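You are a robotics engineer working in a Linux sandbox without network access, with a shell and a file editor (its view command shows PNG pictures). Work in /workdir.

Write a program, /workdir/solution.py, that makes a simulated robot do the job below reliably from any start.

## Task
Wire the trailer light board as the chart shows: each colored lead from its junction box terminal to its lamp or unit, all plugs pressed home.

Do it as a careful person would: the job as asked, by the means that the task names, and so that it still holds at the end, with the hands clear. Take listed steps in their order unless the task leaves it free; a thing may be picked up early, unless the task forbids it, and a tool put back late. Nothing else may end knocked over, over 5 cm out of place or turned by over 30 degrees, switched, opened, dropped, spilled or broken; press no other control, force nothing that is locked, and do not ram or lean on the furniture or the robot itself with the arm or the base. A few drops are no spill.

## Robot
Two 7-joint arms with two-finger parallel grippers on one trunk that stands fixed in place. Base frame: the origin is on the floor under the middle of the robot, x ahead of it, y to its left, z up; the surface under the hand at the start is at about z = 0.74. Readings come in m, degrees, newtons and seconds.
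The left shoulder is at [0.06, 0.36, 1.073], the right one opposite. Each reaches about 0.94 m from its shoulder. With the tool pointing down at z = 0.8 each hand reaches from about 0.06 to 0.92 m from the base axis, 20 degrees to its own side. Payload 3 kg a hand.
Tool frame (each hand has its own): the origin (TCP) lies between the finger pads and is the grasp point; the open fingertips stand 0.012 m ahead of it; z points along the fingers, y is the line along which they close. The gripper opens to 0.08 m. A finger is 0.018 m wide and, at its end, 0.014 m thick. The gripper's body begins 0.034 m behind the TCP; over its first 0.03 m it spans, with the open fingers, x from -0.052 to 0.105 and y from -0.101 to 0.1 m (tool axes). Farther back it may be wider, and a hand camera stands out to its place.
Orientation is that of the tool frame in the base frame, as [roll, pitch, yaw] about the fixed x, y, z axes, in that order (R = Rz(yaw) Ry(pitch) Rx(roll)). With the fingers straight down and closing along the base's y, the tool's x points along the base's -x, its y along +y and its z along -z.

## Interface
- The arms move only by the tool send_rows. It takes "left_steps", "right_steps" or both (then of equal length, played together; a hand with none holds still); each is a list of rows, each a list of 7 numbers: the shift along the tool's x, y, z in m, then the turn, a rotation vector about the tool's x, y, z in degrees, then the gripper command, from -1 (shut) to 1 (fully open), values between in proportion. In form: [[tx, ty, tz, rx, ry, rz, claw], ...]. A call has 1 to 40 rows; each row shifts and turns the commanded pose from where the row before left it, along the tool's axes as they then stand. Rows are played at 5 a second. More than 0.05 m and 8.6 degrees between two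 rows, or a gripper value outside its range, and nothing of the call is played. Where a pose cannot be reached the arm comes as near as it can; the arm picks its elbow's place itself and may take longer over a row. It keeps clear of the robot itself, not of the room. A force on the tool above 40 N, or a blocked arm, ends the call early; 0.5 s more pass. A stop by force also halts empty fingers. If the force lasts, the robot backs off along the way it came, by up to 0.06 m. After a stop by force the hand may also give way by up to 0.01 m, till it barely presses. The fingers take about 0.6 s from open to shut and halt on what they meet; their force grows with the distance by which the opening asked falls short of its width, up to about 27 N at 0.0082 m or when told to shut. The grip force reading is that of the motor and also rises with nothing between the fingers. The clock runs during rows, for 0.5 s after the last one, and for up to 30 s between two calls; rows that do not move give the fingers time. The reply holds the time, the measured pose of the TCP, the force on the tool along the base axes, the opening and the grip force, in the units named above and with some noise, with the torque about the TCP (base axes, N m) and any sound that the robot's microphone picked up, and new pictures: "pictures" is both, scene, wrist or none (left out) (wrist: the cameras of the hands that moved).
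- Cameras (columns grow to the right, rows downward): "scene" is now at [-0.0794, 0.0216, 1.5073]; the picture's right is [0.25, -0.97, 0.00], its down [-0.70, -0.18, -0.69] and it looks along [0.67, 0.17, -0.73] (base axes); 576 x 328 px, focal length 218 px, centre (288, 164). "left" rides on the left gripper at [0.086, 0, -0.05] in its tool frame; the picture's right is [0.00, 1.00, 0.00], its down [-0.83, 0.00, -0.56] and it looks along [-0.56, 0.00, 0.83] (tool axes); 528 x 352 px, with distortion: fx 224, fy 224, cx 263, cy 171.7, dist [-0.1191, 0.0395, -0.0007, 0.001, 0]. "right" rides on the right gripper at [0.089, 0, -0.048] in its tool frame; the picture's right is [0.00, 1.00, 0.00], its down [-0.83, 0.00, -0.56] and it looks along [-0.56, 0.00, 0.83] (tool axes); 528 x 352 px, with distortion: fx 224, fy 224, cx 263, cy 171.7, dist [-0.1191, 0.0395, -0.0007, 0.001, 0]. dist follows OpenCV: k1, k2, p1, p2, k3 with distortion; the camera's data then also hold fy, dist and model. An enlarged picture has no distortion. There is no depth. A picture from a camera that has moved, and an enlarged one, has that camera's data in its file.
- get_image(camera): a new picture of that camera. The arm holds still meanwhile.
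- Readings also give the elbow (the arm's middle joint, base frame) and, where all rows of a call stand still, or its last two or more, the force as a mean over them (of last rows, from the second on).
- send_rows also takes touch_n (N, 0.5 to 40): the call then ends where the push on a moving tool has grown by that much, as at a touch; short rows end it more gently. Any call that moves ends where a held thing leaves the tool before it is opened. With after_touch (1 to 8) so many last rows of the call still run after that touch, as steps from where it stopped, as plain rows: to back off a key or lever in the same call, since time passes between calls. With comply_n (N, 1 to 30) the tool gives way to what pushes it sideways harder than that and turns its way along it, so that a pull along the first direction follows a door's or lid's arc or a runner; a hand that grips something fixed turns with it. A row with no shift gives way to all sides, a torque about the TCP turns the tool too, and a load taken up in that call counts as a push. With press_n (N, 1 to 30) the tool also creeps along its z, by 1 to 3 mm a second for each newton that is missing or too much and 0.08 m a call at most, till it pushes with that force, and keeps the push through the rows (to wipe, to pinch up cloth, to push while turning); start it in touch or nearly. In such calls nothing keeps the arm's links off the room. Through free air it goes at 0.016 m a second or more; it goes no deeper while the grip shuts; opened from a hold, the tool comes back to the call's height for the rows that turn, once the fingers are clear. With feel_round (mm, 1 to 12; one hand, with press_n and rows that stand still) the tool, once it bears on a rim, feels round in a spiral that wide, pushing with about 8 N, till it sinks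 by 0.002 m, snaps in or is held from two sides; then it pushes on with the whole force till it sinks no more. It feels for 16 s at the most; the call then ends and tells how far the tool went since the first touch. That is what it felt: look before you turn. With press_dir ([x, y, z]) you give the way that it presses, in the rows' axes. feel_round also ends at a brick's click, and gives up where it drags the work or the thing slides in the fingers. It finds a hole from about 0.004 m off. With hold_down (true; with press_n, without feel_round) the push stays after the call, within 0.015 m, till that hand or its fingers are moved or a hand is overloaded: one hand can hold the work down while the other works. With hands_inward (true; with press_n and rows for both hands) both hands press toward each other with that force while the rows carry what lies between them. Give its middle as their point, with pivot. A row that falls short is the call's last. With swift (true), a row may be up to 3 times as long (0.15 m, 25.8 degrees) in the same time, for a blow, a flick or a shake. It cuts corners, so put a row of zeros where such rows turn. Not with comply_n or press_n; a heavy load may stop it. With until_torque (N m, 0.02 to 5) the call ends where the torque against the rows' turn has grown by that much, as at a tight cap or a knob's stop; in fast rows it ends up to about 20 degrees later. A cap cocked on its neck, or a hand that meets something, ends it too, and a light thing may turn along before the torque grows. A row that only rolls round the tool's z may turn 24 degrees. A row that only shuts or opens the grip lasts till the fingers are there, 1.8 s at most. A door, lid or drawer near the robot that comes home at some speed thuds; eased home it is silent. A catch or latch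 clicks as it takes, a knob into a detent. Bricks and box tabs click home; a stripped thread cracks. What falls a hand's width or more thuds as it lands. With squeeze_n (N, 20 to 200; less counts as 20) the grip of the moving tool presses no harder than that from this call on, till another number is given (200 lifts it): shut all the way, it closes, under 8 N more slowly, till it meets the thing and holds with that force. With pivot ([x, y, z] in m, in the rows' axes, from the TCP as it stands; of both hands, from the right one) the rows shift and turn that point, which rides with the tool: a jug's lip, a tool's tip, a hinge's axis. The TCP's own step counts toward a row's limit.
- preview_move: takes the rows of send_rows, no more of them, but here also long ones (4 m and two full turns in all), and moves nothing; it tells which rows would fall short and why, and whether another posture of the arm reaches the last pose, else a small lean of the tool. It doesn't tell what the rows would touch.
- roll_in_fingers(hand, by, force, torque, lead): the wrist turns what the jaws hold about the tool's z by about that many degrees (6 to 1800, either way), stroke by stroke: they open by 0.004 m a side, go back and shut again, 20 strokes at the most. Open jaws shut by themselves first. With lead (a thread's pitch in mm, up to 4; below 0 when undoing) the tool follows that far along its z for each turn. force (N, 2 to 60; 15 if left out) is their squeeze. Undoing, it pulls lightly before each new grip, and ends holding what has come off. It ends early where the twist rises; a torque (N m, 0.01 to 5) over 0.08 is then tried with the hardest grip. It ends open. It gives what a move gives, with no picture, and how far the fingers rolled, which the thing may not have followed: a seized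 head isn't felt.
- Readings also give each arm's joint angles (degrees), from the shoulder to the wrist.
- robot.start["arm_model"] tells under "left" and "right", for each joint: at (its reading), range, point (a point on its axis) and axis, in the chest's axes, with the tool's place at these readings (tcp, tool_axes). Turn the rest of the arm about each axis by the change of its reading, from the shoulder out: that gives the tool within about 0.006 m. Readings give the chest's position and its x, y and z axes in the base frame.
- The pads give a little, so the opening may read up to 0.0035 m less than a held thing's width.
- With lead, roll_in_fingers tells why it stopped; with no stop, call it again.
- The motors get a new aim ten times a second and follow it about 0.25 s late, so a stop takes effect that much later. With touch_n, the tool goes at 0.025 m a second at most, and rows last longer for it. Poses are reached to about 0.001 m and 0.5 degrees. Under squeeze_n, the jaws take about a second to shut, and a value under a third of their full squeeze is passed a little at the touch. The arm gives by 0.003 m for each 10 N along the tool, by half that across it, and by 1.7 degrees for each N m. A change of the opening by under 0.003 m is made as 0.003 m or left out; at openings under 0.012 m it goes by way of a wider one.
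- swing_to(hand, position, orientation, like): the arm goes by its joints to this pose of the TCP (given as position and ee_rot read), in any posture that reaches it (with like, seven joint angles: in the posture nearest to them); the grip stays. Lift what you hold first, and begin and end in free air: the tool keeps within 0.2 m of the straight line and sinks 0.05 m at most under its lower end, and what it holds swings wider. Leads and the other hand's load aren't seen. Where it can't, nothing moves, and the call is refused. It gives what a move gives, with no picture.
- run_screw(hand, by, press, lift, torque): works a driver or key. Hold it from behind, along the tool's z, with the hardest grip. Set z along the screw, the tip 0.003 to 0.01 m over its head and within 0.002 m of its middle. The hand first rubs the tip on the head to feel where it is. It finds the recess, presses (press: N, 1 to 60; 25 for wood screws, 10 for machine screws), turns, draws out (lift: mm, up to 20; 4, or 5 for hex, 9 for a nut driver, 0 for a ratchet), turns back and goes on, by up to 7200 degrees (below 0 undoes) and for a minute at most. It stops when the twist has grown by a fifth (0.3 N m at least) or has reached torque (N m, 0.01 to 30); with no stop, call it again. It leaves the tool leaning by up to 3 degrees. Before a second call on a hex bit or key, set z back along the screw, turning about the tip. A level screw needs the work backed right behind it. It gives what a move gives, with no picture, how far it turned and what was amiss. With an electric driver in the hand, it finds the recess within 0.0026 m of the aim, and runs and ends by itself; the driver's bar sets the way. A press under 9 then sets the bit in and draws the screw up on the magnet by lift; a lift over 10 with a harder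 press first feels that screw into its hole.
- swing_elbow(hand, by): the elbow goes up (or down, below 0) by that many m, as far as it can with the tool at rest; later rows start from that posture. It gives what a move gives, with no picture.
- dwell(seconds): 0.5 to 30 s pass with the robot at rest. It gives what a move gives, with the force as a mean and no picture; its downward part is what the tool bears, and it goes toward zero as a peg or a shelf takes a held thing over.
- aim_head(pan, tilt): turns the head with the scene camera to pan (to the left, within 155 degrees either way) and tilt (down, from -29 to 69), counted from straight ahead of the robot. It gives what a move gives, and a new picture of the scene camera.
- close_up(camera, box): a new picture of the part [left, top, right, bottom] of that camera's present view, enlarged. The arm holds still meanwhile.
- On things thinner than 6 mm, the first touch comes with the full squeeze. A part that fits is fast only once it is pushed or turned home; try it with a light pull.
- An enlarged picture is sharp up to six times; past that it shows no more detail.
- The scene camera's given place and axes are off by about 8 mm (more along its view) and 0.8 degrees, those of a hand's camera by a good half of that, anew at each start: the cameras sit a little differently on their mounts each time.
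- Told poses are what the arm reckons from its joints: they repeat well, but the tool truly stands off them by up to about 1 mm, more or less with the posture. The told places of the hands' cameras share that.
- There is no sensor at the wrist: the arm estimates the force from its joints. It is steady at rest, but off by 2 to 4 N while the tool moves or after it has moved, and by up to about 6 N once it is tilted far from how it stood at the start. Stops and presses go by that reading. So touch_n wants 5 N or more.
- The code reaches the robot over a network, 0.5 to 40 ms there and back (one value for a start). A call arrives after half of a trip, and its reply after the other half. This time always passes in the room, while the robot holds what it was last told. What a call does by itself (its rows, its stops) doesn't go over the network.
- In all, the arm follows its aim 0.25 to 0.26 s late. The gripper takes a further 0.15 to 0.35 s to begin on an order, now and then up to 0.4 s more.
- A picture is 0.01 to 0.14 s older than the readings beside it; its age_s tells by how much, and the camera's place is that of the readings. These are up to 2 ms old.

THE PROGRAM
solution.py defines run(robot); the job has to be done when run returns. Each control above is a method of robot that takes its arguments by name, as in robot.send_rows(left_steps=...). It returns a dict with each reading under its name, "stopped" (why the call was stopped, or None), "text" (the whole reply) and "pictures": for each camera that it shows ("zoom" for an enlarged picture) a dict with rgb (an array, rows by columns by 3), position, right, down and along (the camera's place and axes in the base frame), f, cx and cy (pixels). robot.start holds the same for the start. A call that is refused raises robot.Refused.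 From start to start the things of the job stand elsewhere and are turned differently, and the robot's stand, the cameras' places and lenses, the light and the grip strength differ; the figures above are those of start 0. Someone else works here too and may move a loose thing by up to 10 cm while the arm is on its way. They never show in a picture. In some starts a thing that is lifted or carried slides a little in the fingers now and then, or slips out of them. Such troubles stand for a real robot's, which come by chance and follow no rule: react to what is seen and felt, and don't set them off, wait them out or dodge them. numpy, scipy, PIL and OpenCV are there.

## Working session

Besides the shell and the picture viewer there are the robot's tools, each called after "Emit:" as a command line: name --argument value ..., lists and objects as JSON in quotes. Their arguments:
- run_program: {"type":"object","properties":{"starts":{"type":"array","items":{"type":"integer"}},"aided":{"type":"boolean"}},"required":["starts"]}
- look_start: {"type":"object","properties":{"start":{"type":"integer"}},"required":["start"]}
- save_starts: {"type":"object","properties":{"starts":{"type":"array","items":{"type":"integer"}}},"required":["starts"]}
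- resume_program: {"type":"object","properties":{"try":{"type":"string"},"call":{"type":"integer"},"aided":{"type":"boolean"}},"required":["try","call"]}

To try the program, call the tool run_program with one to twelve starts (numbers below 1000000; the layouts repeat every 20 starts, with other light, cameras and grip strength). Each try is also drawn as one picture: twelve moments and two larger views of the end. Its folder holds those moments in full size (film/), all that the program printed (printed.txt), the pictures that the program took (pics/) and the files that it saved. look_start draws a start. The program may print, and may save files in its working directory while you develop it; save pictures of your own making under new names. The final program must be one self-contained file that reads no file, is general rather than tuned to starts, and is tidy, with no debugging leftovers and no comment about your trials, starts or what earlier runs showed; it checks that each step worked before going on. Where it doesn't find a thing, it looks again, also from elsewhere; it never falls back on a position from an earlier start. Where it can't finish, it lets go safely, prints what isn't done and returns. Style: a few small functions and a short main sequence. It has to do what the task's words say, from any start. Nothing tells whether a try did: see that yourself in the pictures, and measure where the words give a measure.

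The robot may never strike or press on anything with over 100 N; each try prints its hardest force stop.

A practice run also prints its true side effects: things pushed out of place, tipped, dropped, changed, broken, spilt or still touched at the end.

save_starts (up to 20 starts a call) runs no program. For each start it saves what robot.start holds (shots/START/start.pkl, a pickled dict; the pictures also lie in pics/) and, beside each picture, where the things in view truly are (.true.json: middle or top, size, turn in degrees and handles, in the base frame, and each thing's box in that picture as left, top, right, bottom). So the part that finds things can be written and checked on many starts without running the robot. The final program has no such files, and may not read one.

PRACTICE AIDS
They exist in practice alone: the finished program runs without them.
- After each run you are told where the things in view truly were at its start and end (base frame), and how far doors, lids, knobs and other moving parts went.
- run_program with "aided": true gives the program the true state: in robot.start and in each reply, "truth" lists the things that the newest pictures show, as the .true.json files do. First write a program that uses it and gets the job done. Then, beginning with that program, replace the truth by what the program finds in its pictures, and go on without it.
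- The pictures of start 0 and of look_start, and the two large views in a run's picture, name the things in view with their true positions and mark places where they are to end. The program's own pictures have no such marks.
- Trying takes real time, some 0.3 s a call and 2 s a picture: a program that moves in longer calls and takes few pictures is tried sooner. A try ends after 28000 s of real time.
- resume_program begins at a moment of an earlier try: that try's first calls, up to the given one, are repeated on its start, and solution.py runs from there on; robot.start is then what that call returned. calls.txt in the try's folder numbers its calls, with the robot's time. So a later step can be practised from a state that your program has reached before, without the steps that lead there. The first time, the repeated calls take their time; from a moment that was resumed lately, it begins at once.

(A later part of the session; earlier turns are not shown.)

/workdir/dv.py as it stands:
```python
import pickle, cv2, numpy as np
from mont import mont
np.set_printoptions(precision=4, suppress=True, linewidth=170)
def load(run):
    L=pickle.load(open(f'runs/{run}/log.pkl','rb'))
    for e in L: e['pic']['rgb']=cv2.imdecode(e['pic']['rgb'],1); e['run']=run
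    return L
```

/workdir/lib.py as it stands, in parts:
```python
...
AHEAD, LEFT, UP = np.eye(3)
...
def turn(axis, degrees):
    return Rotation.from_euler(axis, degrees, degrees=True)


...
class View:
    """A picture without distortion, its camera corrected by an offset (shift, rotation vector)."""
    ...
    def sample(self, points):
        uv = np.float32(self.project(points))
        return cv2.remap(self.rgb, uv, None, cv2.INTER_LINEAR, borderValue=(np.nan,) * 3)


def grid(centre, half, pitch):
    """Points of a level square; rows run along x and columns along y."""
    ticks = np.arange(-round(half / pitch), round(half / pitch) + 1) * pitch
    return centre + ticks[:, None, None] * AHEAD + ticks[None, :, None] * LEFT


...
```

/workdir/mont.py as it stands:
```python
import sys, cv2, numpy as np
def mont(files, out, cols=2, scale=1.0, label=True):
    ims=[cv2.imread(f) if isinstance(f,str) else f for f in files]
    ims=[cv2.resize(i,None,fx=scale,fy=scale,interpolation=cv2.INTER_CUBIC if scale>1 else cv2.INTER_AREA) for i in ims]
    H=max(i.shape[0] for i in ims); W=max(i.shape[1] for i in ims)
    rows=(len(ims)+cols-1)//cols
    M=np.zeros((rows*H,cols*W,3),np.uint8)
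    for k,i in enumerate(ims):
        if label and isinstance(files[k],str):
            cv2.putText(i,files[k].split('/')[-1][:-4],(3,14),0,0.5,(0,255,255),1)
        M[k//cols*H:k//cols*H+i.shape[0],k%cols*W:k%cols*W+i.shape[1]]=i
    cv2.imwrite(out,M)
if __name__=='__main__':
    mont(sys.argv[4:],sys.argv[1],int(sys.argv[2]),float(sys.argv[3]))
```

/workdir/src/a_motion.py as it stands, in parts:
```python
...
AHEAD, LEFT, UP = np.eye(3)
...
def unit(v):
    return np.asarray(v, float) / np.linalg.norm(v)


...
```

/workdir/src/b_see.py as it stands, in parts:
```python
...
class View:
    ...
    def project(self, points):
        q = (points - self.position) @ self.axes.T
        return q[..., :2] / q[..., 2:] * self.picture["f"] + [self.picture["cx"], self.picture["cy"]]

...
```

Emit:
run_program --starts '[21,24,29,30,31,33,34,35,36,38]' --aided true

```text
start 21: the program ran to its end; ended at 40 s after 32 calls; force stops 0; side effects: none; picture: runs/013_start21/film.png
truly, at the start (base frame, m): yellow lead middle [0.515, -0.341, 0.743]; yellow plug middle [0.526, -0.211, 0.747], turned -2.0 degrees; yellow plug middle [0.504, -0.472, 0.747], turned 172.0 degrees; white lead middle [0.562, 0.306, 0.743]; white plug middle [0.547, 0.436, 0.747], turned 7.0 degrees; white plug middle [0.576, 0.176, 0.747], turned -174.0 degrees; blue lead middle [0.56, -0.357, 0.743]; blue plug middle [0.568, -0.227, 0.747], turned 0.0 degrees; blue plug middle [0.552, -0.488, 0.747], turned 174.0 degrees; brown lead middle [0.765, 0.251, 0.743]; brown plug middle [0.72, 0.373, 0.747], turned 21.0 degrees; brown plug middle [0.81, 0.128, 0.747], turned -160.0 degrees; purple lead middle [0.78, -0.378, 0.743]; purple plug middle [0.752, -0.251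, 0.747], turned 15.0 degrees; purple plug middle [0.808, -0.506, 0.747], turned -171.0 degrees; green lead middle [0.637, 0.354, 0.743]
truly, at the end (base frame, m): yellow lead middle [0.515, -0.341, 0.743]; yellow plug middle [0.526, -0.211, 0.747], turned -2.0 degrees; yellow plug middle [0.504, -0.472, 0.747], turned 172.0 degrees; white lead middle [0.562, 0.306, 0.743]; white plug middle [0.547, 0.436, 0.747], turned 7.0 degrees; white plug middle [0.576, 0.176, 0.747], turned -174.0 degrees; blue lead middle [0.56, -0.357, 0.743]; blue plug middle [0.568, -0.227, 0.747], turned 0.0 degrees; blue plug middle [0.552, -0.488, 0.747], turned 174.0 degrees; brown lead middle [0.765, 0.251, 0.743]; brown plug middle [0.72, 0.373, 0.747], turned 21.0 degrees; brown plug middle [0.81, 0.128, 0.747], turned -160.0 degrees; purple lead middle [0.78, -0.378, 0.743]; purple plug middle [0.752, -0.251, 0.747], turned 15.0 degrees; purple plug middle [0.808, -0.506, 0.747], turned -171.0 degrees; green lead middle [0.637, 0.354, 0.743]
[ 0.65  -0.024  0.782  0.   ]
left [ 0.6553 -0.0189  0.7815  0.1298] [-0.0029  0.003  -0.0099  0.0037  0.0058  0.0006]
right [ 0.6554 -0.0199  0.7825  0.2219] [-0.0061  0.0025  0.0012  0.0034 -0.0075  0.0035]

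start 24: the program ran to its end; ended at 39 s after 32 calls; force stops 0; side effects: none; picture: runs/013_start24/film.png
truly, at the start (base frame, m): yellow lead middle [0.528, -0.182, 0.743]; yellow plug middle [0.488, -0.058, 0.747], turned 21.0 degrees; yellow plug middle [0.569, -0.307, 0.747], turned -166.0 degrees; white lead middle [0.53, 0.444, 0.743]; white plug middle [0.552, 0.573, 0.747], turned -9.0 degrees; white plug middle [0.507, 0.315, 0.747], turned 169.0 degrees; blue lead middle [0.516, -0.267, 0.743]; blue plug middle [0.463, -0.147, 0.747], turned 27.0 degrees; blue plug middle [0.569, -0.387, 0.747], turned -159.0 degrees; brown lead middle [0.753, 0.425, 0.743]; brown plug middle [0.713, 0.549, 0.747], turned 18.0 degrees; brown plug middle [0.792, 0.3, 0.747], turned -163.0 degrees; purple lead middle [0.711, -0.281, 0.743]; purple plug middle [0.726, -0.151, 0.747], turned -3.0 degrees; purple plug middle [0.697, -0.411, 0.747], turned 170.0 degrees; green lead middle [0.609, 0.453, 0.743]
truly, at the end (base frame, m): yellow lead middle [0.528, -0.182, 0.743]; yellow plug middle [0.488, -0.058, 0.747], turned 21.0 degrees; yellow plug middle [0.569, -0.307, 0.747], turned -166.0 degrees; white lead middle [0.53, 0.444, 0.743]; white plug middle [0.552, 0.573, 0.747], turned -9.0 degrees; white plug middle [0.507, 0.315, 0.747], turned 169.0 degrees; blue lead middle [0.516, -0.267, 0.743]; blue plug middle [0.463, -0.147, 0.747], turned 27.0 degrees; blue plug middle [0.569, -0.387, 0.747], turned -159.0 degrees; brown lead middle [0.753, 0.425, 0.743]; brown plug middle [0.713, 0.549, 0.747], turned 18.0 degrees; brown plug middle [0.792, 0.3, 0.747], turned -163.0 degrees; purple lead middle [0.711, -0.281, 0.743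]; purple plug middle [0.726, -0.151, 0.747], turned -3.0 degrees; purple plug middle [0.697, -0.411, 0.747], turned 170.0 degrees; green lead middle [0.609, 0.453, 0.743]
[0.63  0.072 0.782 0.   ]
left [ 0.6563  0.0801  0.7818 -0.2296] [ 0.0053  0.002  -0.0108 -0.0045 -0.0029 -0.0027]
right [ 0.6548  0.0793  0.783  -0.2255] [-0.0067 -0.0015  0.0115  0.0016  0.0008  0.0056]

start 29: the program ran to its end; ended at 40 s after 32 calls; force stops 0; side effects: none; picture: runs/013_start29/film.png
truly, at the start (base frame, m): yellow lead middle [0.641, -0.195, 0.743]; yellow plug middle [0.647, -0.064, 0.747], turned 1.0 degrees; yellow plug middle [0.636, -0.325, 0.747], turned 174.0 degrees; white lead middle [0.5, 0.356, 0.743]; white plug middle [0.53, 0.483, 0.747], turned -13.0 degrees; white plug middle [0.47, 0.228, 0.747], turned 166.0 degrees; blue lead middle [0.495, -0.084, 0.743]; blue plug middle [0.487, 0.046, 0.747], turned 7.0 degrees; blue plug middle [0.504, -0.214, 0.747], turned -179.0 degrees; brown lead middle [0.762, 0.473, 0.743]; brown plug middle [0.796, 0.599, 0.747], turned -14.0 degrees; brown plug middle [0.728, 0.346, 0.747], turned 164.0 degrees; purple lead middle [0.726, -0.198, 0.743]; purple plug middle [0.716, -0.068, 0.747], turned 8.0 degrees; purple plug middle [0.736, -0.329, 0.747], turned -179.0 degrees; green lead middle [0.566, 0.498, 0.743]
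truly, at the end (base frame, m): yellow lead middle [0.641, -0.195, 0.743]; yellow plug middle [0.647, -0.064, 0.747], turned 1.0 degrees; yellow plug middle [0.636, -0.325, 0.747], turned 174.0 degrees; white lead middle [0.5, 0.356, 0.743]; white plug middle [0.53, 0.483, 0.747], turned -13.0 degrees; white plug middle [0.47, 0.228, 0.747], turned 166.0 degrees; blue lead middle [0.495, -0.084, 0.743]; blue plug middle [0.487, 0.046, 0.747], turned 7.0 degrees; blue plug middle [0.504, -0.214, 0.747], turned -179.0 degrees; brown lead middle [0.762, 0.473, 0.743]; brown plug middle [0.796, 0.599, 0.747], turned -14.0 degrees; brown plug middle [0.728, 0.346, 0.747], turned 164.0 degrees; purple lead middle [0.726, -0.198, 0.743]; purple plug middle [0.716, -0.068, 0.747], turned 8.0 degrees; purple plug middle [0.736, -0.329, 0.747], turned -179.0 degrees; green lead middle [0.566, 0.498, 0.743]
[0.634 0.14  0.782 0.   ]
left [ 0.6549  0.1299  0.7823 -0.2115] [ 0.0005 -0.001   0.0065  0.0039 -0.0015 -0.0007]
right [ 0.655   0.1298  0.7822 -0.1463] [ 0.0022 -0.0021  0.0051  0.0028 -0.0019 -0.0058]

start 30: the program ran to its end; ended at 38 s after 32 calls; force stops 0; side effects: none; picture: runs/013_start30/film.png
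truly, at the start (base frame, m): yellow lead middle [0.698, -0.299, 0.743]; yellow plug middle [0.703, -0.169, 0.747], turned 1.0 degrees; yellow plug middle [0.693, -0.43, 0.747], turned 174.0 degrees; white lead middle [0.55, 0.39, 0.743]; white plug middle [0.573, 0.519, 0.747], turned -9.0 degrees; white plug middle [0.527, 0.261, 0.747], turned 169.0 degrees; blue lead middle [0.636, -0.327, 0.743]; blue plug middle [0.652, -0.198, 0.747], turned -4.0 degrees; blue plug middle [0.621, -0.457, 0.747], turned 171.0 degrees; brown lead middle [0.855, 0.268, 0.743]; brown plug middle [0.851, 0.399, 0.747], turned 3.0 degrees; brown plug middle [0.859, 0.137, 0.747], turned -179.0 degrees; purple lead middle [0.749, -0.344, 0.743]; purple plug middle [0.764, -0.214, 0.747], turned -3.0 degrees; purple plug middle [0.735, -0.474, 0.747], turned 170.0 degrees; green lead middle [0.602, 0.371, 0.743]
truly, at the end (base frame, m): yellow lead middle [0.698, -0.299, 0.743]; yellow plug middle [0.703, -0.169, 0.747], turned 1.0 degrees; yellow plug middle [0.693, -0.43, 0.747], turned 174.0 degrees; white lead middle [0.55, 0.39, 0.743]; white plug middle [0.573, 0.519, 0.747], turned -9.0 degrees; white plug middle [0.527, 0.261, 0.747], turned 169.0 degrees; blue lead middle [0.636, -0.327, 0.743]; blue plug middle [0.652, -0.198, 0.747], turned -4.0 degrees; blue plug middle [0.621, -0.457, 0.747], turned 171.0 degrees; brown lead middle [0.855, 0.268, 0.743]; brown plug middle [0.851, 0.399, 0.747], turned 3.0 degrees; brown plug middle [0.859, 0.137, 0.747], turned -179.0 degrees; purple lead middle [0.749, -0.344, 0.743]; purple plug middle [0.764, -0.214, 0.747], turned -3.0 degrees; purple plug middle [0.735, -0.474, 0.747], turned 170.0 degrees; green lead middle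 [0.602, 0.371, 0.743]
[0.682 0.036 0.782 0.   ]
left [0.7041 0.0299 0.782  0.0175] [ 0.0032  0.0033 -0.0058  0.0032 -0.0016  0.0031]
right [ 0.7045  0.0296  0.7815 -0.3528] [ 0.0028  0.0004 -0.0026 -0.0062 -0.0041  0.001 ]

start 31: the program ran to its end; ended at 36 s after 32 calls; force stops 0; side effects: none; picture: runs/013_start31/film.png
truly, at the start (base frame, m): yellow lead middle [0.815, -0.162, 0.743]; yellow plug middle [0.816, -0.031, 0.747], turned 3.0 degrees; white lead middle [0.56, 0.408, 0.743]; white plug middle [0.593, 0.534, 0.747], turned -14.0 degrees; white plug middle [0.526, 0.282, 0.747], turned 164.0 degrees; blue lead middle [0.648, -0.149, 0.743]; blue plug middle [0.687, -0.024, 0.747], turned -14.0 degrees; blue plug middle [0.609, -0.274, 0.747], turned 160.0 degrees; brown lead middle [0.838, 0.537, 0.743]; brown plug middle [0.812, 0.665, 0.747], turned 12.0 degrees; brown plug middle [0.863, 0.409, 0.747], turned -169.0 degrees; purple lead middle [0.757, -0.146, 0.743]; purple plug middle [0.754, -0.016, 0.747], turned 4.0 degrees; purple plug middle [0.76, -0.277, 0.747], turned 178.0 degrees; green lead middle [0.642, 0.51, 0.743]; green plug middle [0.627, 0.64, 0.747], turned 7.0 degrees
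truly, at the end (base frame, m): yellow lead middle [0.815, -0.162, 0.743]; yellow plug middle [0.816, -0.031, 0.747], turned 3.0 degrees; yellow plug middle [0.814, -0.293, 0.747], turned 176.0 degrees; white lead middle [0.56, 0.408, 0.743]; white plug middle [0.593, 0.534, 0.747], turned -14.0 degrees; white plug middle [0.526, 0.282, 0.747], turned 164.0 degrees; blue lead middle [0.648, -0.149, 0.743]; blue plug middle [0.687, -0.024, 0.747], turned -14.0 degrees; blue plug middle [0.609, -0.274, 0.747], turned 160.0 degrees; brown lead middle [0.838, 0.537, 0.743]; brown plug middle [0.812, 0.665, 0.747], turned 12.0 degrees; brown plug middle [0.863, 0.409, 0.747], turned -169.0 degrees; purple lead middle [0.757, -0.146, 0.743]; purple plug middle [0.754, -0.016, 0.747], turned 4.0 degrees; purple plug middle [0.76, -0.277, 0.747], turned 178.0 degrees; green lead middle [0.642, 0.51, 0.743]
[0.722 0.176 0.782 0.   ]
left [0.7558 0.1802 0.7819 0.0122] [ 0.002   0.0004  0.0094  0.0007 -0.0021  0.0084]
   ! t 25.9 right err [ 0.008  -0.0363  0.0097] F [ 1.  -1.7 -0.3] q [44.4 69.5  0.  25.1 -3.3 84.5 57.4] ['right hand out of reach, approached as far as the arm can: row 3 (row 3: the arm is stretched; short by 0.009 m and 5.0 degrees)']
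   ! t 30.4 right err [-0.0336 -0.0085 -0.0086] F [-0.8 -2.2 -1.4] q [39.3 64.   5.  36.7 -8.1 81.5  6.3] ['right hand out of reach, approached as far as the arm can: row 5 (row 5: the arm is stretched; short by 0.003 m and 1.0 degrees)']
   ! t 32.1 right err [-0.0305  0.0111  0.0096] F [-1.7 -1.  -0.2] q [ 38.6  69.6   3.8  27.4  -5.7  83.9 -16. ] ['right hand out of reach, approached as far as the arm can: row 4 (row 4: the arm is stretched; short by 0.008 m and 7.0 degrees)']
right [0.7551 0.1802 0.784  0.1565] [ 0.0019  0.0011 -0.0105  0.0074 -0.0031 -0.0012]

start 33: the program ran to its end; ended at 38 s after 32 calls; force stops 0; side effects: none; picture: runs/013_start33/film.png
truly, at the start (base frame, m): yellow lead middle [0.8, -0.156, 0.743]; yellow plug middle [0.805, -0.026, 0.747], turned 1.0 degrees; yellow plug middle [0.796, -0.287, 0.747], turned 175.0 degrees; white lead middle [0.529, 0.434, 0.743]; white plug middle [0.543, 0.564, 0.747], turned -6.0 degrees; white plug middle [0.513, 0.304, 0.747], turned 173.0 degrees; blue lead middle [0.549, -0.059, 0.743]; blue plug middle [0.516, 0.068, 0.747], turned 18.0 degrees; blue plug middle [0.582, -0.185, 0.747], turned -168.0 degrees; brown lead middle [0.777, 0.551, 0.743]; brown plug middle [0.8, 0.68, 0.747], turned -9.0 degrees; brown plug middle [0.753, 0.422, 0.747], turned 169.0 degrees; purple lead middle [0.677, -0.174, 0.743]; purple plug middle [0.728, -0.054, 0.747], turned -20.0 degrees; purple plug middle [0.627, -0.295, 0.747], turned 154.0 degrees; green lead middle [0.574, 0.466, 0.743]
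truly, at the end (base frame, m): yellow lead middle [0.8, -0.156, 0.743]; yellow plug middle [0.805, -0.026, 0.747], turned 1.0 degrees; yellow plug middle [0.796, -0.287, 0.747], turned 175.0 degrees; white lead middle [0.529, 0.434, 0.743]; white plug middle [0.543, 0.564, 0.747], turned -6.0 degrees; white plug middle [0.513, 0.304, 0.747], turned 173.0 degrees; blue lead middle [0.549, -0.059, 0.743]; blue plug middle [0.516, 0.068, 0.747], turned 18.0 degrees; blue plug middle [0.582, -0.185, 0.747], turned -168.0 degrees; brown lead middle [0.777, 0.551, 0.743]; brown plug middle [0.8, 0.68, 0.747], turned -9.0 degrees; brown plug middle [0.753, 0.422, 0.747], turned 169.0 degrees; purple lead middle [0.677, -0.174, 0.743]; purple plug middle [0.728, -0.054, 0.747], turned -20.0 degrees; purple plug middle [0.627, -0.295, 0.747], turned 154.0 degrees; green lead middle [0.574, 0.466, 0.743]
[0.706 0.18  0.782 0.   ]
left [0.7044 0.1811 0.7817 0.2419] [-0.0011  0.0014 -0.0063  0.0001 -0.0043  0.0018]
   ! t 26.5 right err [ 0.0012 -0.0152  0.0032] F [-0.5 -0.5 -1.2] q [48.3 69.  -1.8 27.2 -5.8 82.9 75.1] ['right hand out of reach, approached as far as the arm can: row 5 (row 5: the arm is stretched; short by 0.006 m and 3.0 degrees)']
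   ! t 31.6 right err [-0.0271 -0.0072 -0.0072] F [0.2 1.  1.8] q [40.2 65.5  4.9 33.3 -7.3 84.7  5.3] ['right hand out of reach, approached as far as the arm can: row 6 (row 6: the arm is stretched; short by 0.013 m and 5.0 degrees)']
   ! t 34.1 right err [-0.0048  0.0003  0.0007] F [-0.6  1.4  1.4] q [ 36.7  71.4   6.3  25.7  -6.4  83.3 -47.3] ['right hand out of reach, approached as far as the arm can: row 8 (row 8: the arm is stretched; short by 0.004 m and 3.0 degrees)']
right [ 0.7056  0.1805  0.7837 -0.3745] [ 0.0004  0.0023  0.0056 -0.0028  0.0051 -0.007 ]

start 34: the program ran to its end; ended at 39 s after 32 calls; force stops 0; side effects: none; picture: runs/013_start34/film.png
truly, at the start (base frame, m): yellow lead middle [0.63, -0.394, 0.743]; yellow plug middle [0.633, -0.263, 0.747], turned 2.0 degrees; yellow plug middle [0.627, -0.524, 0.747], turned 175.0 degrees; white lead middle [0.475, 0.298, 0.743]; white plug middle [0.505, 0.425, 0.747], turned -13.0 degrees; white plug middle [0.443, 0.17, 0.747], turned 166.0 degrees; blue lead middle [0.531, -0.317, 0.743]; blue plug middle [0.475, -0.199, 0.747], turned 28.0 degrees; blue plug middle [0.586, -0.436, 0.747], turned -157.0 degrees; brown lead middle [0.743, 0.246, 0.743]; brown plug middle [0.688, 0.364, 0.747], turned 21.0 degrees; brown plug middle [0.798, 0.127, 0.747], turned -156.0 degrees; purple lead middle [0.699, -0.392, 0.743]; purple plug middle [0.683, -0.262, 0.747], turned 10.0 degrees; purple plug middle [0.716, -0.522, 0.747], turned -176.0 degrees; green lead middle [0.69, 0.316, 0.743]
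truly, at the end (base frame, m): yellow lead middle [0.63, -0.394, 0.743]; yellow plug middle [0.633, -0.263, 0.747], turned 2.0 degrees; yellow plug middle [0.627, -0.524, 0.747], turned 175.0 degrees; white lead middle [0.475, 0.298, 0.743]; white plug middle [0.505, 0.425, 0.747], turned -13.0 degrees; white plug middle [0.443, 0.17, 0.747], turned 166.0 degrees; blue lead middle [0.531, -0.317, 0.743]; blue plug middle [0.475, -0.199, 0.747], turned 28.0 degrees; blue plug middle [0.586, -0.436, 0.747], turned -157.0 degrees; brown lead middle [0.743, 0.246, 0.743]; brown plug middle [0.688, 0.364, 0.747], turned 21.0 degrees; brown plug middle [0.798, 0.127, 0.747], turned -156.0 degrees; purple lead middle [0.699, -0.392, 0.743]; purple plug middle [0.683, -0.262, 0.747], turned 10.0 degrees; purple plug middle [0.716, -0.522, 0.747], turned -176.0 degrees; green lead middle [0.69, 0.316, 0.743]
[ 0.65  -0.012  0.782  0.   ]
left [ 0.656  -0.0192  0.7824  0.2588] [ 0.0006 -0.0022 -0.0062 -0.0036 -0.0018  0.0052]
right [ 0.6546 -0.0193  0.7816 -0.1118] [ 0.0002 -0.002  -0.0008  0.      0.0053 -0.0026]

start 35: the program ran to its end; ended at 39 s after 32 calls; force stops 0; side effects: none; picture: runs/013_start35/film.png
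truly, at the start (base frame, m): yellow lead middle [0.516, -0.308, 0.743]; yellow plug middle [0.503, -0.178, 0.747], turned 9.0 degrees; yellow plug middle [0.529, -0.438, 0.747], turned -178.0 degrees; white lead middle [0.485, 0.3, 0.743]; white plug middle [0.513, 0.428, 0.747], turned -12.0 degrees; white plug middle [0.456, 0.173, 0.747], turned 167.0 degrees; blue lead middle [0.491, -0.23, 0.744]; blue plug middle [0.466, -0.102, 0.747], turned 12.0 degrees; blue plug middle [0.515, -0.359, 0.747], turned -159.0 degrees; brown lead middle [0.73, 0.397, 0.743]; brown plug middle [0.711, 0.526, 0.747], turned 9.0 degrees; brown plug middle [0.747, 0.267, 0.747], turned -173.0 degrees; purple lead middle [0.698, -0.305, 0.743]; purple plug middle [0.695, -0.174, 0.747], turned 4.0 degrees; purple plug middle [0.701, -0.436, 0.747], turned 178.0 degrees; green lead middle [0.603, 0.412, 0.743]
truly, at the end (base frame, m): yellow lead middle [0.516, -0.308, 0.743]; yellow plug middle [0.503, -0.178, 0.747], turned 9.0 degrees; yellow plug middle [0.529, -0.438, 0.747], turned -178.0 degrees; white lead middle [0.485, 0.3, 0.743]; white plug middle [0.513, 0.428, 0.747], turned -12.0 degrees; white plug middle [0.456, 0.173, 0.747], turned 167.0 degrees; blue lead middle [0.491, -0.23, 0.744]; blue plug middle [0.466, -0.102, 0.747], turned 12.0 degrees; blue plug middle [0.515, -0.359, 0.747], turned -159.0 degrees; brown lead middle [0.73, 0.397, 0.743]; brown plug middle [0.711, 0.526, 0.747], turned 9.0 degrees; brown plug middle [0.747, 0.267, 0.747], turned -173.0 degrees; purple lead middle [0.698, -0.305, 0.743]; purple plug middle [0.695, -0.174, 0.747], turned 4.0 degrees; purple plug middle [0.701, -0.436, 0.747], turned 178.0 degrees; green lead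 middle [0.603, 0.412, 0.743]
[0.658 0.036 0.782 0.   ]
left [0.655  0.0307 0.7806 0.164 ] [-0.0013 -0.0028 -0.0061 -0.0032 -0.003  -0.0044]
right [ 0.654   0.0295  0.7831 -0.053 ] [-0.0044 -0.0027  0.0025  0.0033 -0.0061 -0.0029]

start 36: the program ran to its end; ended at 39 s after 32 calls; force stops 0; side effects: none; picture: runs/013_start36/film.png
truly, at the start (base frame, m): yellow lead middle [0.692, -0.294, 0.743]; yellow plug middle [0.692, -0.164, 0.747], turned 3.0 degrees; yellow plug middle [0.694, -0.425, 0.747], turned 177.0 degrees; white lead middle [0.559, 0.27, 0.743]; white plug middle [0.615, 0.388, 0.747], turned -25.0 degrees; white plug middle [0.502, 0.152, 0.747], turned 154.0 degrees; blue lead middle [0.514, -0.175, 0.743]; blue plug middle [0.527, -0.045, 0.747], turned -2.0 degrees; blue plug middle [0.501, -0.305, 0.747], turned 172.0 degrees; brown lead middle [0.796, 0.374, 0.743]; brown plug middle [0.794, 0.505, 0.747], turned 1.0 degrees; brown plug middle [0.797, 0.243, 0.747], turned 180.0 degrees; purple lead middle [0.812, -0.268, 0.743]; purple plug middle [0.865, -0.148, 0.747], turned -21.0 degrees; purple plug middle [0.759, -0.388, 0.747], turned 153.0 degrees; green lead middle [0.725, 0.398, 0.743]
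truly, at the end (base frame, m): yellow lead middle [0.692, -0.294, 0.743]; yellow plug middle [0.692, -0.164, 0.747], turned 3.0 degrees; yellow plug middle [0.694, -0.425, 0.747], turned 177.0 degrees; white lead middle [0.559, 0.27, 0.743]; white plug middle [0.615, 0.388, 0.747], turned -25.0 degrees; white plug middle [0.502, 0.152, 0.747], turned 154.0 degrees; blue lead middle [0.514, -0.175, 0.743]; blue plug middle [0.527, -0.045, 0.747], turned -2.0 degrees; blue plug middle [0.501, -0.305, 0.747], turned 172.0 degrees; brown lead middle [0.796, 0.374, 0.743]; brown plug middle [0.794, 0.505, 0.747], turned 1.0 degrees; brown plug middle [0.797, 0.243, 0.747], turned 180.0 degrees; purple lead middle [0.812, -0.268, 0.743]; purple plug middle [0.865, -0.148, 0.747], turned -21.0 degrees; purple plug middle [0.759, -0.388, 0.747], turned 153.0 degrees; green lead middle [0.725, 0.398, 0.743]
[0.71  0.048 0.782 0.   ]
left [ 0.7058  0.0296  0.7828 -0.0284] [-0.002  -0.001  -0.0023  0.0083 -0.0034 -0.0045]
right [0.7044 0.0301 0.7828 0.0307] [0.0025 0.0002 0.0032 0.0031 0.     0.0004]

start 38: the program ran to its end; ended at 40 s after 32 calls; force stops 0; side effects: none; picture: runs/013_start38/film.png
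truly, at the start (base frame, m): yellow lead middle [0.649, -0.18, 0.743]; yellow plug middle [0.647, -0.049, 0.747], turned 4.0 degrees; yellow plug middle [0.651, -0.311, 0.747], turned 177.0 degrees; white lead middle [0.5, 0.492, 0.743]; white plug middle [0.525, 0.62, 0.747], turned -11.0 degrees; white plug middle [0.474, 0.363, 0.747], turned 168.0 degrees; blue lead middle [0.503, -0.098, 0.743]; blue plug middle [0.46, 0.025, 0.747], turned 22.0 degrees; blue plug middle [0.546, -0.222, 0.747], turned -163.0 degrees; brown lead middle [0.805, 0.504, 0.743]; brown plug middle [0.777, 0.376, 0.747], turned 167.0 degrees; purple lead middle [0.736, -0.17, 0.743]; purple plug middle [0.753, -0.04, 0.747], turned -4.0 degrees; purple plug middle [0.721, -0.3, 0.747], turned 169.0 degrees; green lead middle [0.563, 0.547, 0.743]; green plug middle [0.562, 0.677, 0.747], turned 1.0 degrees
truly, at the end (base frame, m): yellow lead middle [0.649, -0.18, 0.743]; yellow plug middle [0.647, -0.049, 0.747], turned 4.0 degrees; yellow plug middle [0.651, -0.311, 0.747], turned 177.0 degrees; white lead middle [0.5, 0.492, 0.743]; white plug middle [0.525, 0.62, 0.747], turned -11.0 degrees; white plug middle [0.474, 0.363, 0.747], turned 168.0 degrees; blue lead middle [0.503, -0.098, 0.743]; blue plug middle [0.46, 0.025, 0.747], turned 22.0 degrees; blue plug middle [0.546, -0.222, 0.747], turned -163.0 degrees; brown lead middle [0.805, 0.504, 0.743]; brown plug middle [0.777, 0.376, 0.747], turned 167.0 degrees; purple lead middle [0.736, -0.17, 0.743]; purple plug middle [0.753, -0.04, 0.747], turned -4.0 degrees; purple plug middle [0.721, -0.3, 0.747], turned 169.0 degrees; green lead middle [0.563, 0.547, 0.743]; green plug middle [0.562, 0.677, 0.747], turned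 1.0 degrees
[0.614 0.164 0.782 0.   ]
left [ 0.6546  0.1788  0.783  -0.4686] [-0.0029 -0.0012 -0.0008  0.0004  0.0087 -0.0042]
right [ 0.6556  0.1796  0.783  -0.024 ] [-0.001   0.0011  0.0028 -0.0087 -0.0123 -0.0025]
```

```bash
cd /workdir; tail -n 3 runs/013_*/printed.txt | cut -c1-140
```

```text
==> runs/013_start21/printed.txt <==
[ 0.65  -0.024  0.782  0.   ]
left [ 0.6553 -0.0189  0.7815  0.1298] [-0.0029  0.003  -0.0099  0.0037  0.0058  0.0006]
right [ 0.6554 -0.0199  0.7825  0.2219] [-0.0061  0.0025  0.0012  0.0034 -0.0075  0.0035]

==> runs/013_start24/printed.txt <==
[0.63  0.072 0.782 0.   ]
left [ 0.6563  0.0801  0.7818 -0.2296] [ 0.0053  0.002  -0.0108 -0.0045 -0.0029 -0.0027]
right [ 0.6548  0.0793  0.783  -0.2255] [-0.0067 -0.0015  0.0115  0.0016  0.0008  0.0056]

==> runs/013_start29/printed.txt <==
[0.634 0.14  0.782 0.   ]
left [ 0.6549  0.1299  0.7823 -0.2115] [ 0.0005 -0.001   0.0065  0.0039 -0.0015 -0.0007]
right [ 0.655   0.1298  0.7822 -0.1463] [ 0.0022 -0.0021  0.0051  0.0028 -0.0019 -0.0058]

==> runs/013_start30/printed.txt <==
[0.682 0.036 0.782 0.   ]
left [0.7041 0.0299 0.782  0.0175] [ 0.0032  0.0033 -0.0058  0.0032 -0.0016  0.0031]
right [ 0.7045  0.0296  0.7815 -0.3528] [ 0.0028  0.0004 -0.0026 -0.0062 -0.0041  0.001 ]

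==> runs/013_start31/printed.txt <==
   ! t 30.4 right err [-0.0336 -0.0085 -0.0086] F [-0.8 -2.2 -1.4] q [39.3 64.   5.  36.7 -8.1 81.5  6.3] ['right hand out of reach, approac
   ! t 32.1 right err [-0.0305  0.0111  0.0096] F [-1.7 -1.  -0.2] q [ 38.6  69.6   3.8  27.4  -5.7  83.9 -16. ] ['right hand out of reach, 
right [0.7551 0.1802 0.784  0.1565] [ 0.0019  0.0011 -0.0105  0.0074 -0.0031 -0.0012]

==> runs/013_start33/printed.txt <==
   ! t 31.6 right err [-0.0271 -0.0072 -0.0072] F [0.2 1.  1.8] q [40.2 65.5  4.9 33.3 -7.3 84.7  5.3] ['right hand out of reach, approached
   ! t 34.1 right err [-0.0048  0.0003  0.0007] F [-0.6  1.4  1.4] q [ 36.7  71.4   6.3  25.7  -6.4  83.3 -47.3] ['right hand out of reach, 
right [ 0.7056  0.1805  0.7837 -0.3745] [ 0.0004  0.0023  0.0056 -0.0028  0.0051 -0.007 ]

==> runs/013_start34/printed.txt <==
[ 0.65  -0.012  0.782  0.   ]
left [ 0.656  -0.0192  0.7824  0.2588] [ 0.0006 -0.0022 -0.0062 -0.0036 -0.0018  0.0052]
right [ 0.6546 -0.0193  0.7816 -0.1118] [ 0.0002 -0.002  -0.0008  0.      0.0053 -0.0026]

==> runs/013_start35/printed.txt <==
[0.658 0.036 0.782 0.   ]
left [0.655  0.0307 0.7806 0.164 ] [-0.0013 -0.0028 -0.0061 -0.0032 -0.003  -0.0044]
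right [ 0.654   0.0295  0.7831 -0.053 ] [-0.0044 -0.0027  0.0025  0.0033 -0.0061 -0.0029]

==> runs/013_start36/printed.txt <==
[0.71  0.048 0.782 0.   ]
left [ 0.7058  0.0296  0.7828 -0.0284] [-0.002  -0.001  -0.0023  0.0083 -0.0034 -0.0045]
right [0.7044 0.0301 0.7828 0.0307] [0.0025 0.0002 0.0032 0.0031 0.     0.0004]

==> runs/013_start38/printed.txt <==
[0.614 0.164 0.782 0.   ]
left [ 0.6546  0.1788  0.783  -0.4686] [-0.0029 -0.0012 -0.0008  0.0004  0.0087 -0.0042]
right [ 0.6556  0.1796  0.783  -0.024 ] [-0.001   0.0011  0.0028 -0.0087 -0.0123 -0.0025]
```

```bash
cd /workdir; cat > t_tint.py <<'E'
from lib import *
from dv import *
import glob
runs=[r.split('/')[1] for r in sorted(glob.glob('runs/01[23]_*'))]
T={}; ims=[]
for run in runs:
    L=load(run)
    for e in L:
        if e['tag'] not in('scan','near'): continue
        v=View(e['pic'],e['offset']); wood=np.median(v.rgb.reshape(-1,3),0)
        for t in e['truth']:
            if t['name'].endswith('plug') and abs(t['centre'][2]-0.747)<0.002:
                c=np.array(t['centre']); d=turn('z',t['yaw']).apply(LEFT); n=np.cross(UP,d)
                P=c+np.linspace(-.009,.009,7)[:,None,None]*d+np.linspace(-.004,.004,5)[None,:,None]*n
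                px=v.sample(P).reshape(-1,3)
                if not np.isnan(px).any(): T.setdefault(t['name'][:-5],[]).append(np.r_[np.log((np.median(px,0)+10)/(wood+10)),np.median(px,0),wood])
    for a in ('left','right'):
        E=[e for e in L if e['tag']=='scan' and e['arm']==a]
        P=grid(E[0]['centre'],0.3,0.002)[::-1,::-1]
        im=np.nan_to_num(np.nanmean([View(e['pic'],e['offset']).sample(P) for e in E],0)); ims.append(np.uint8(im)[:,:,::-1].copy())
mont(ims,'view/a.png',6,1)
for k,v in T.items():
    v=np.array(v); f=np.c_[v[:,0]-v[:,1],v[:,2]-v[:,1],v[:,:3].mean(1)]
    print(k,len(v),'med',np.median(f,0).round(2),'p3',np.percentile(f,3,0).round(2),'p97',np.percentile(f,97,0).round(2),np.median(v[:,3:],0))
E
python3 t_tint.py 2>/dev/null
```

```text
white 31 med [-0.21  0.4   0.47] p3 [-0.23  0.37  0.33] p97 [-0.17  0.47  0.54] [254.1113 254.0938 253.     203.     163.     105.    ]
brown 31 med [ 0.13  0.14 -0.14] p3 [ 0.09  0.08 -0.3 ] p97 [ 0.16  0.2  -0.07] [154.6699 106.4062  76.7646 174.     138.      83.    ]
yellow 26 med [-0.16 -0.39  0.21] p3 [-0.27 -0.62  0.08] p97 [-0.07 -0.26  0.3 ] [254.6172 227.7031  93.6621 201.5    154.      96.5   ]
blue 29 med [-0.66  0.95 -0.08] p3 [-0.72  0.89 -0.17] p97 [-0.6   1.01  0.  ] [ 82.125 128.875 220.749 202.    157.     97.   ]
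purple 28 med [0.17 1.16 0.1 ] p3 [ 0.13  1.07 -0.07] p97 [0.2  1.22 0.2 ] [149.8906  91.6602 191.2256 186.     131.      78.5   ]
green 2 med [-1.   -0.16 -0.22] p3 [-1.02 -0.16 -0.24] p97 [-0.97 -0.16 -0.19] [ 76.4668 177.5786  93.875  188.     148.5     93.    ]
```

View /workdir/view/a.png

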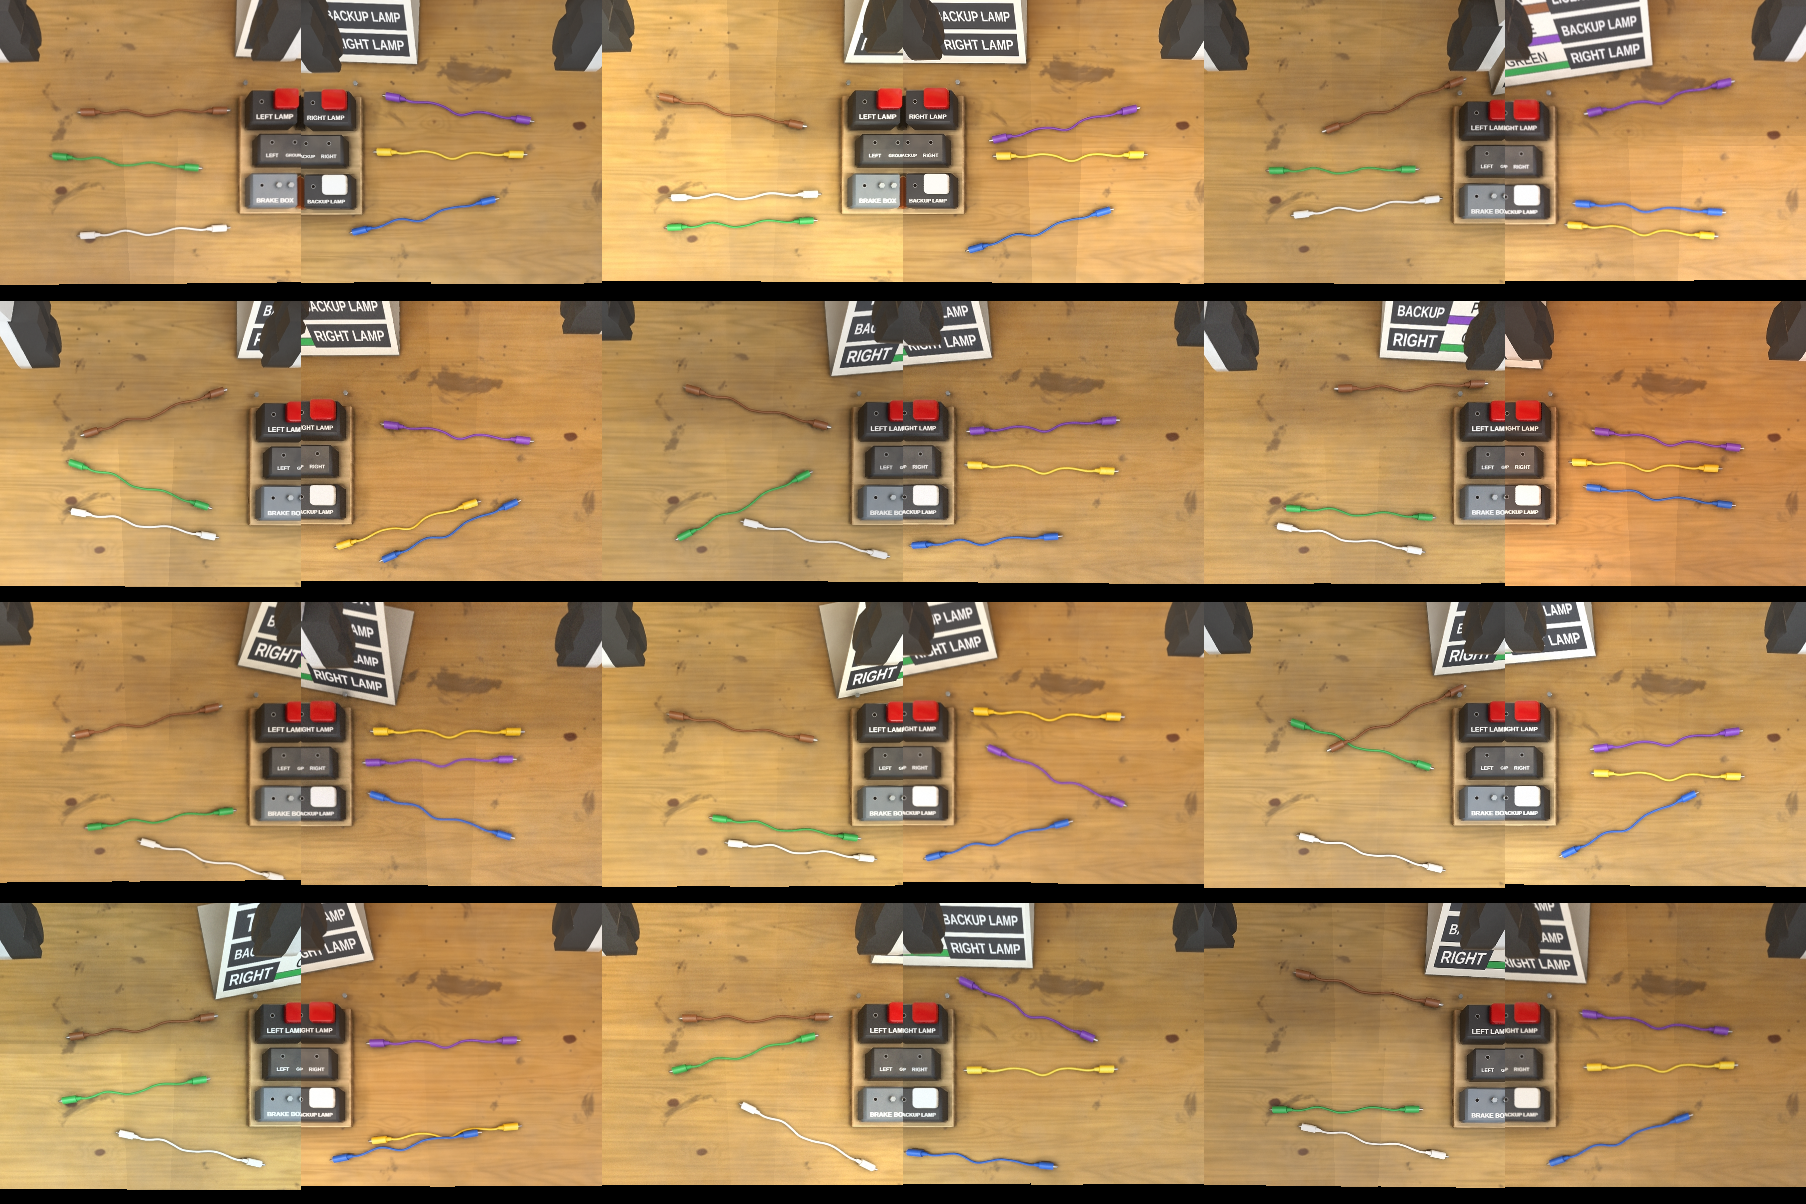

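```bash
cd /workdir; cat > src/c_plug.py <<'E'

# A plug from its tip back, as (from, to, radius there, radius at the end): pin, body and strain relief.
PIN, BODY, RELIEF = (0.002, 0.009, 0.0027, 0.0027), (0.009, 0.038, 0.007, 0.007), (0.038, 0.048, 0.0043, 0.0027)
# Each lead's colour against the wood: logarithms of red to green, blue to green, and brightness.
TINTS = {"white": (-0.21, 0.40, 0.14), "brown": (0.13, 0.14, -0.04), "yellow": (-0.16, -0.42, 0.06),
         "blue": (-0.66, 0.95, -0.02), "purple": (0.17, 1.16, 0.03), "green": (-1.0, -0.16, -0.07)}


def likeness(views, points, colour):
    """How much the points look like the lead's colour, from 0 to 1."""
    total, seen = 0, 1e-6
    for view in views:
        red, green, blue = view.rgb.transpose(2, 0, 1)
        wood = view.rgb[(red > 1.3 * blue) & (green > 1.15 * blue)]
        r, g, b = np.log((view.sample(points) + 10) / (np.median(wood, axis=0) + 10)).transpose(2, 0, 1)
        off = np.linalg.norm(np.dstack([r - g, b - g, 0.1 * (r + g + b)]) - TINTS[colour], axis=2)
        total = total + np.nan_to_num(np.clip(1.35 - off / (0.7 * np.linalg.norm(TINTS[colour])), 0, 1))
        seen = seen + np.isfinite(off)
    return np.float32(total / seen)


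def spot_plugs(views, centre, half, colour):
    """Lying plugs of this colour as (score, tip, direction), best first: a body with a cord at its rear."""
    points, patch = grid(centre, half, 0.0015), grid(np.zeros(3), 0.045, 0.0015)
    like, directions = likeness(views, points, colour), turn("z", np.arange(0, 360, 7.5)).apply(AHEAD)
    scores = []
    for direction in directions:
        along, across = patch @ direction, abs(patch @ np.cross(UP, direction))
        parts = ((abs(along) < 0.014) & (across < 0.0062),
                 (along < 0.025) & (along > -0.014) & (across < 0.013) & ((along > 0.021) | (across > 0.009)),
                 (abs(along + 0.028) < 0.009) & (across < 0.0025),
                 (abs(along + 0.028) < 0.009) & (abs(across - 0.009) < 0.003),
                 (abs(along - 0.028) < 0.009) & (across < 0.0025))
        body, around, cord, beside, front = (cv2.filter2D(like, -1, np.float32(part / part.sum())) for part in parts)
        scores.append((body - around) * np.clip(0.5 + 0.6 * (cord - np.maximum(beside, front)), 0, 1))
    best, which = np.max(scores, axis=0), np.argmax(scores, axis=0)
    peaks = np.argwhere((best == ndimage.maximum_filter(best, 21)) & (best > 0.2))
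    found = [(best[r, c], points[r, c] + 0.0235 * directions[which[r, c]], directions[which[r, c]]) for r, c in peaks]
    return sorted(found, key=lambda plug: -plug[0])


def outline(view, tip, axis):
    """Curves of a plug's outline as seen by the camera: the sides of its parts and the body's two rims."""
    ray = unit(tip - 0.023 * axis - view.position)
    side = unit(np.cross(axis, ray))
    near = np.cross(axis, side) * np.sign(ray @ axis)
    t, curves = np.linspace(0.08, 0.92, 16)[:, None], []
    for start, end, first, last in (BODY, RELIEF):
        middle = tip - (start + (end - start) * t) * axis
        seen_from = np.cross(axis, middle - view.position)
        sides = seen_from / np.linalg.norm(seen_from, axis=1)[:, None]
        curves += [middle + sign * (first + (last - first) * t) * sides for sign in (1, -1)]
    for back, sign in ((BODY[0], 1), (BODY[1], -1)):
        curves.append(tip - back * axis + BODY[2] * (np.cos(np.pi * t) * side + sign * np.sin(np.pi * t) * near))
    curves.append(tip - PIN[2] * axis + PIN[2] * (np.cos(np.pi * t) * side + np.sin(np.pi * t) * np.cross(ray, side) * 1))
    return view.project(np.array(curves))

E
cat src/a_motion.py src/b_see.py src/c_plug.py > lib.py
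cat > t_spot.py <<'E'
from lib import *
from dv import *
import glob,time
runs=[r.split('/')[1] for r in sorted(glob.glob('runs/01[23]_*'))]
for run in runs:
    L=load(run); line=run[4:]+' '
    t0=time.time()
    for col in TINTS:
        F=[]
        for a in ('left','right'):
            E=[e for e in L if e['tag']=='scan' and e['arm']==a]
            F+=spot_plugs([View(e['pic'],e['offset']) for e in E],E[0]['centre'],0.3,col)
        F.sort(key=lambda f:-f[0]); d=F[0][1]-F[1][1]
        line+='%s %s%s| '%(col[:2],' '.join('%.2f'%f[0] for f in F[:3]),'' if 0.28<np.linalg.norm(d)<0.33 and F[0][2]@d>0.2 and F[1][2]@d<-0.2 else ' BAD')
    print(line,round(time.time()-t0,1))
E
python3 t_spot.py
```

```text
start0 wh 0.94 0.91 0.59| br 0.32 0.29 0.27 BAD| ye 0.66 0.59 0.44| bl 0.99 0.96 0.35| pu 0.96 0.96 0.43| gr 0.99 0.93 0.26|  34.0
start2 wh 1.00 0.96 0.56| br 0.31 0.31 0.22| ye 0.65 0.53 0.38| bl 0.99 0.98 0.39| pu 0.98 0.97 0.41| gr 0.94 0.94 0.29|  32.8
start21 wh 0.99 0.99 0.63| br 0.71 0.71 0.42 BAD| ye 0.59 0.57 0.39| bl 0.98 0.97 0.38| pu 0.94 0.92 0.51| gr 0.98 0.97 0.93 BAD|  33.5
start24 wh 0.98 0.97 0.58| br 0.41 0.32 0.25| ye 0.68 0.60 0.38| bl 0.98 0.97 0.36| pu 0.98 0.97 0.42| gr 0.98 0.97 0.87|  32.5
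start29 wh 0.98 0.98 0.60| br 0.34 0.28 0.26| ye 0.66 0.63 0.42| bl 0.96 0.95 0.36| pu 0.96 0.92 0.44| gr 0.98 0.96 0.62|  33.7
start30 wh 0.98 0.95 0.57| br 0.54 0.30 0.28| ye 0.66 0.58 0.39| bl 0.99 0.98 0.35| pu 0.98 0.97 0.51| gr 0.98 0.94 0.92|  33.3
start31 wh 0.97 0.90 0.63| br 0.42 0.32 0.29| ye 0.52 0.44 0.42| bl 0.97 0.97 0.37| pu 0.96 0.95 0.41| gr 0.98 0.92 0.65|  33.0
start33 wh 0.97 0.96 0.64| br 0.38 0.25 0.23 BAD| ye 0.51 0.47 0.44| bl 0.99 0.97 0.36| pu 0.99 0.98 0.39| gr 0.98 0.96 0.61|  35.0
start34 wh 0.98 0.96 0.63| br 0.46 0.37 0.25| ye 0.68 0.57 0.42| bl 0.99 0.97 0.35| pu 0.98 0.94 0.40| gr 0.99 0.98 0.56|  35.7
start35 wh 0.98 0.95 0.68| br 0.38 0.32 0.25| ye 0.67 0.60 0.38| bl 0.98 0.93 0.37| pu 0.95 0.95 0.42| gr 0.99 0.95 0.94|  31.8
start36 wh 0.98 0.98 0.62| br 0.27 0.24 0.24 BAD| ye 0.68 0.64 0.42| bl 0.92 0.77 0.35| pu 0.97 0.97 0.43| gr 0.99 0.94 0.67|  32.0
start38 wh 0.97 0.96 0.63| br 0.46 0.28 0.25| ye 0.68 0.63 0.45| bl 0.98 0.97 0.37| pu 0.96 0.93 0.45| gr 0.99 0.98 0.94 BAD|  30.7
```

```bash
cd /workdir; python3 - <<'E' 2>/dev/null
from lib import *
from dv import *
ims=[]
for run,col,a in (('012_start0','brown','left'),('013_start36','brown','left'),('013_start21','brown','left'),('013_start33','yellow','right'),('012_start2','yellow','right')):
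    L=load(run); E=[e for e in L if e['tag']=='scan' and e['arm']==a]; V=[View(e['pic'],e['offset']) for e in E]
    P=grid(E[0]['centre'],0.3,0.001)[::-1,::-1][120:340,60:560]
    F=[]
    for view in V:
        red, green, blue = view.rgb.transpose(2, 0, 1)
        wood = view.rgb[(red > 1.3 * blue) & (green > 1.15 * blue)]
        r, g, b = np.log((view.sample(P) + 10) / (np.median(wood, axis=0) + 10)).transpose(2, 0, 1)
        F.append(np.dstack([r-g,b-g,(r+g+b)/6]))
    F=np.nan_to_num(np.nanmean(F,0))
    ims+=[np.uint8(np.nan_to_num(np.nanmean([v.sample(P) for v in V],0)))[:,:,::-1].copy(),np.uint8(np.clip(128+F*400,0,255))[:,:,::-1].copy(),cv2.cvtColor(np.uint8(likeness(V,P,col)*255),cv2.COLOR_GRAY2BGR)]
mont(ims,'view/a.png',3,1.1)
E
```

```text
(no output)
```

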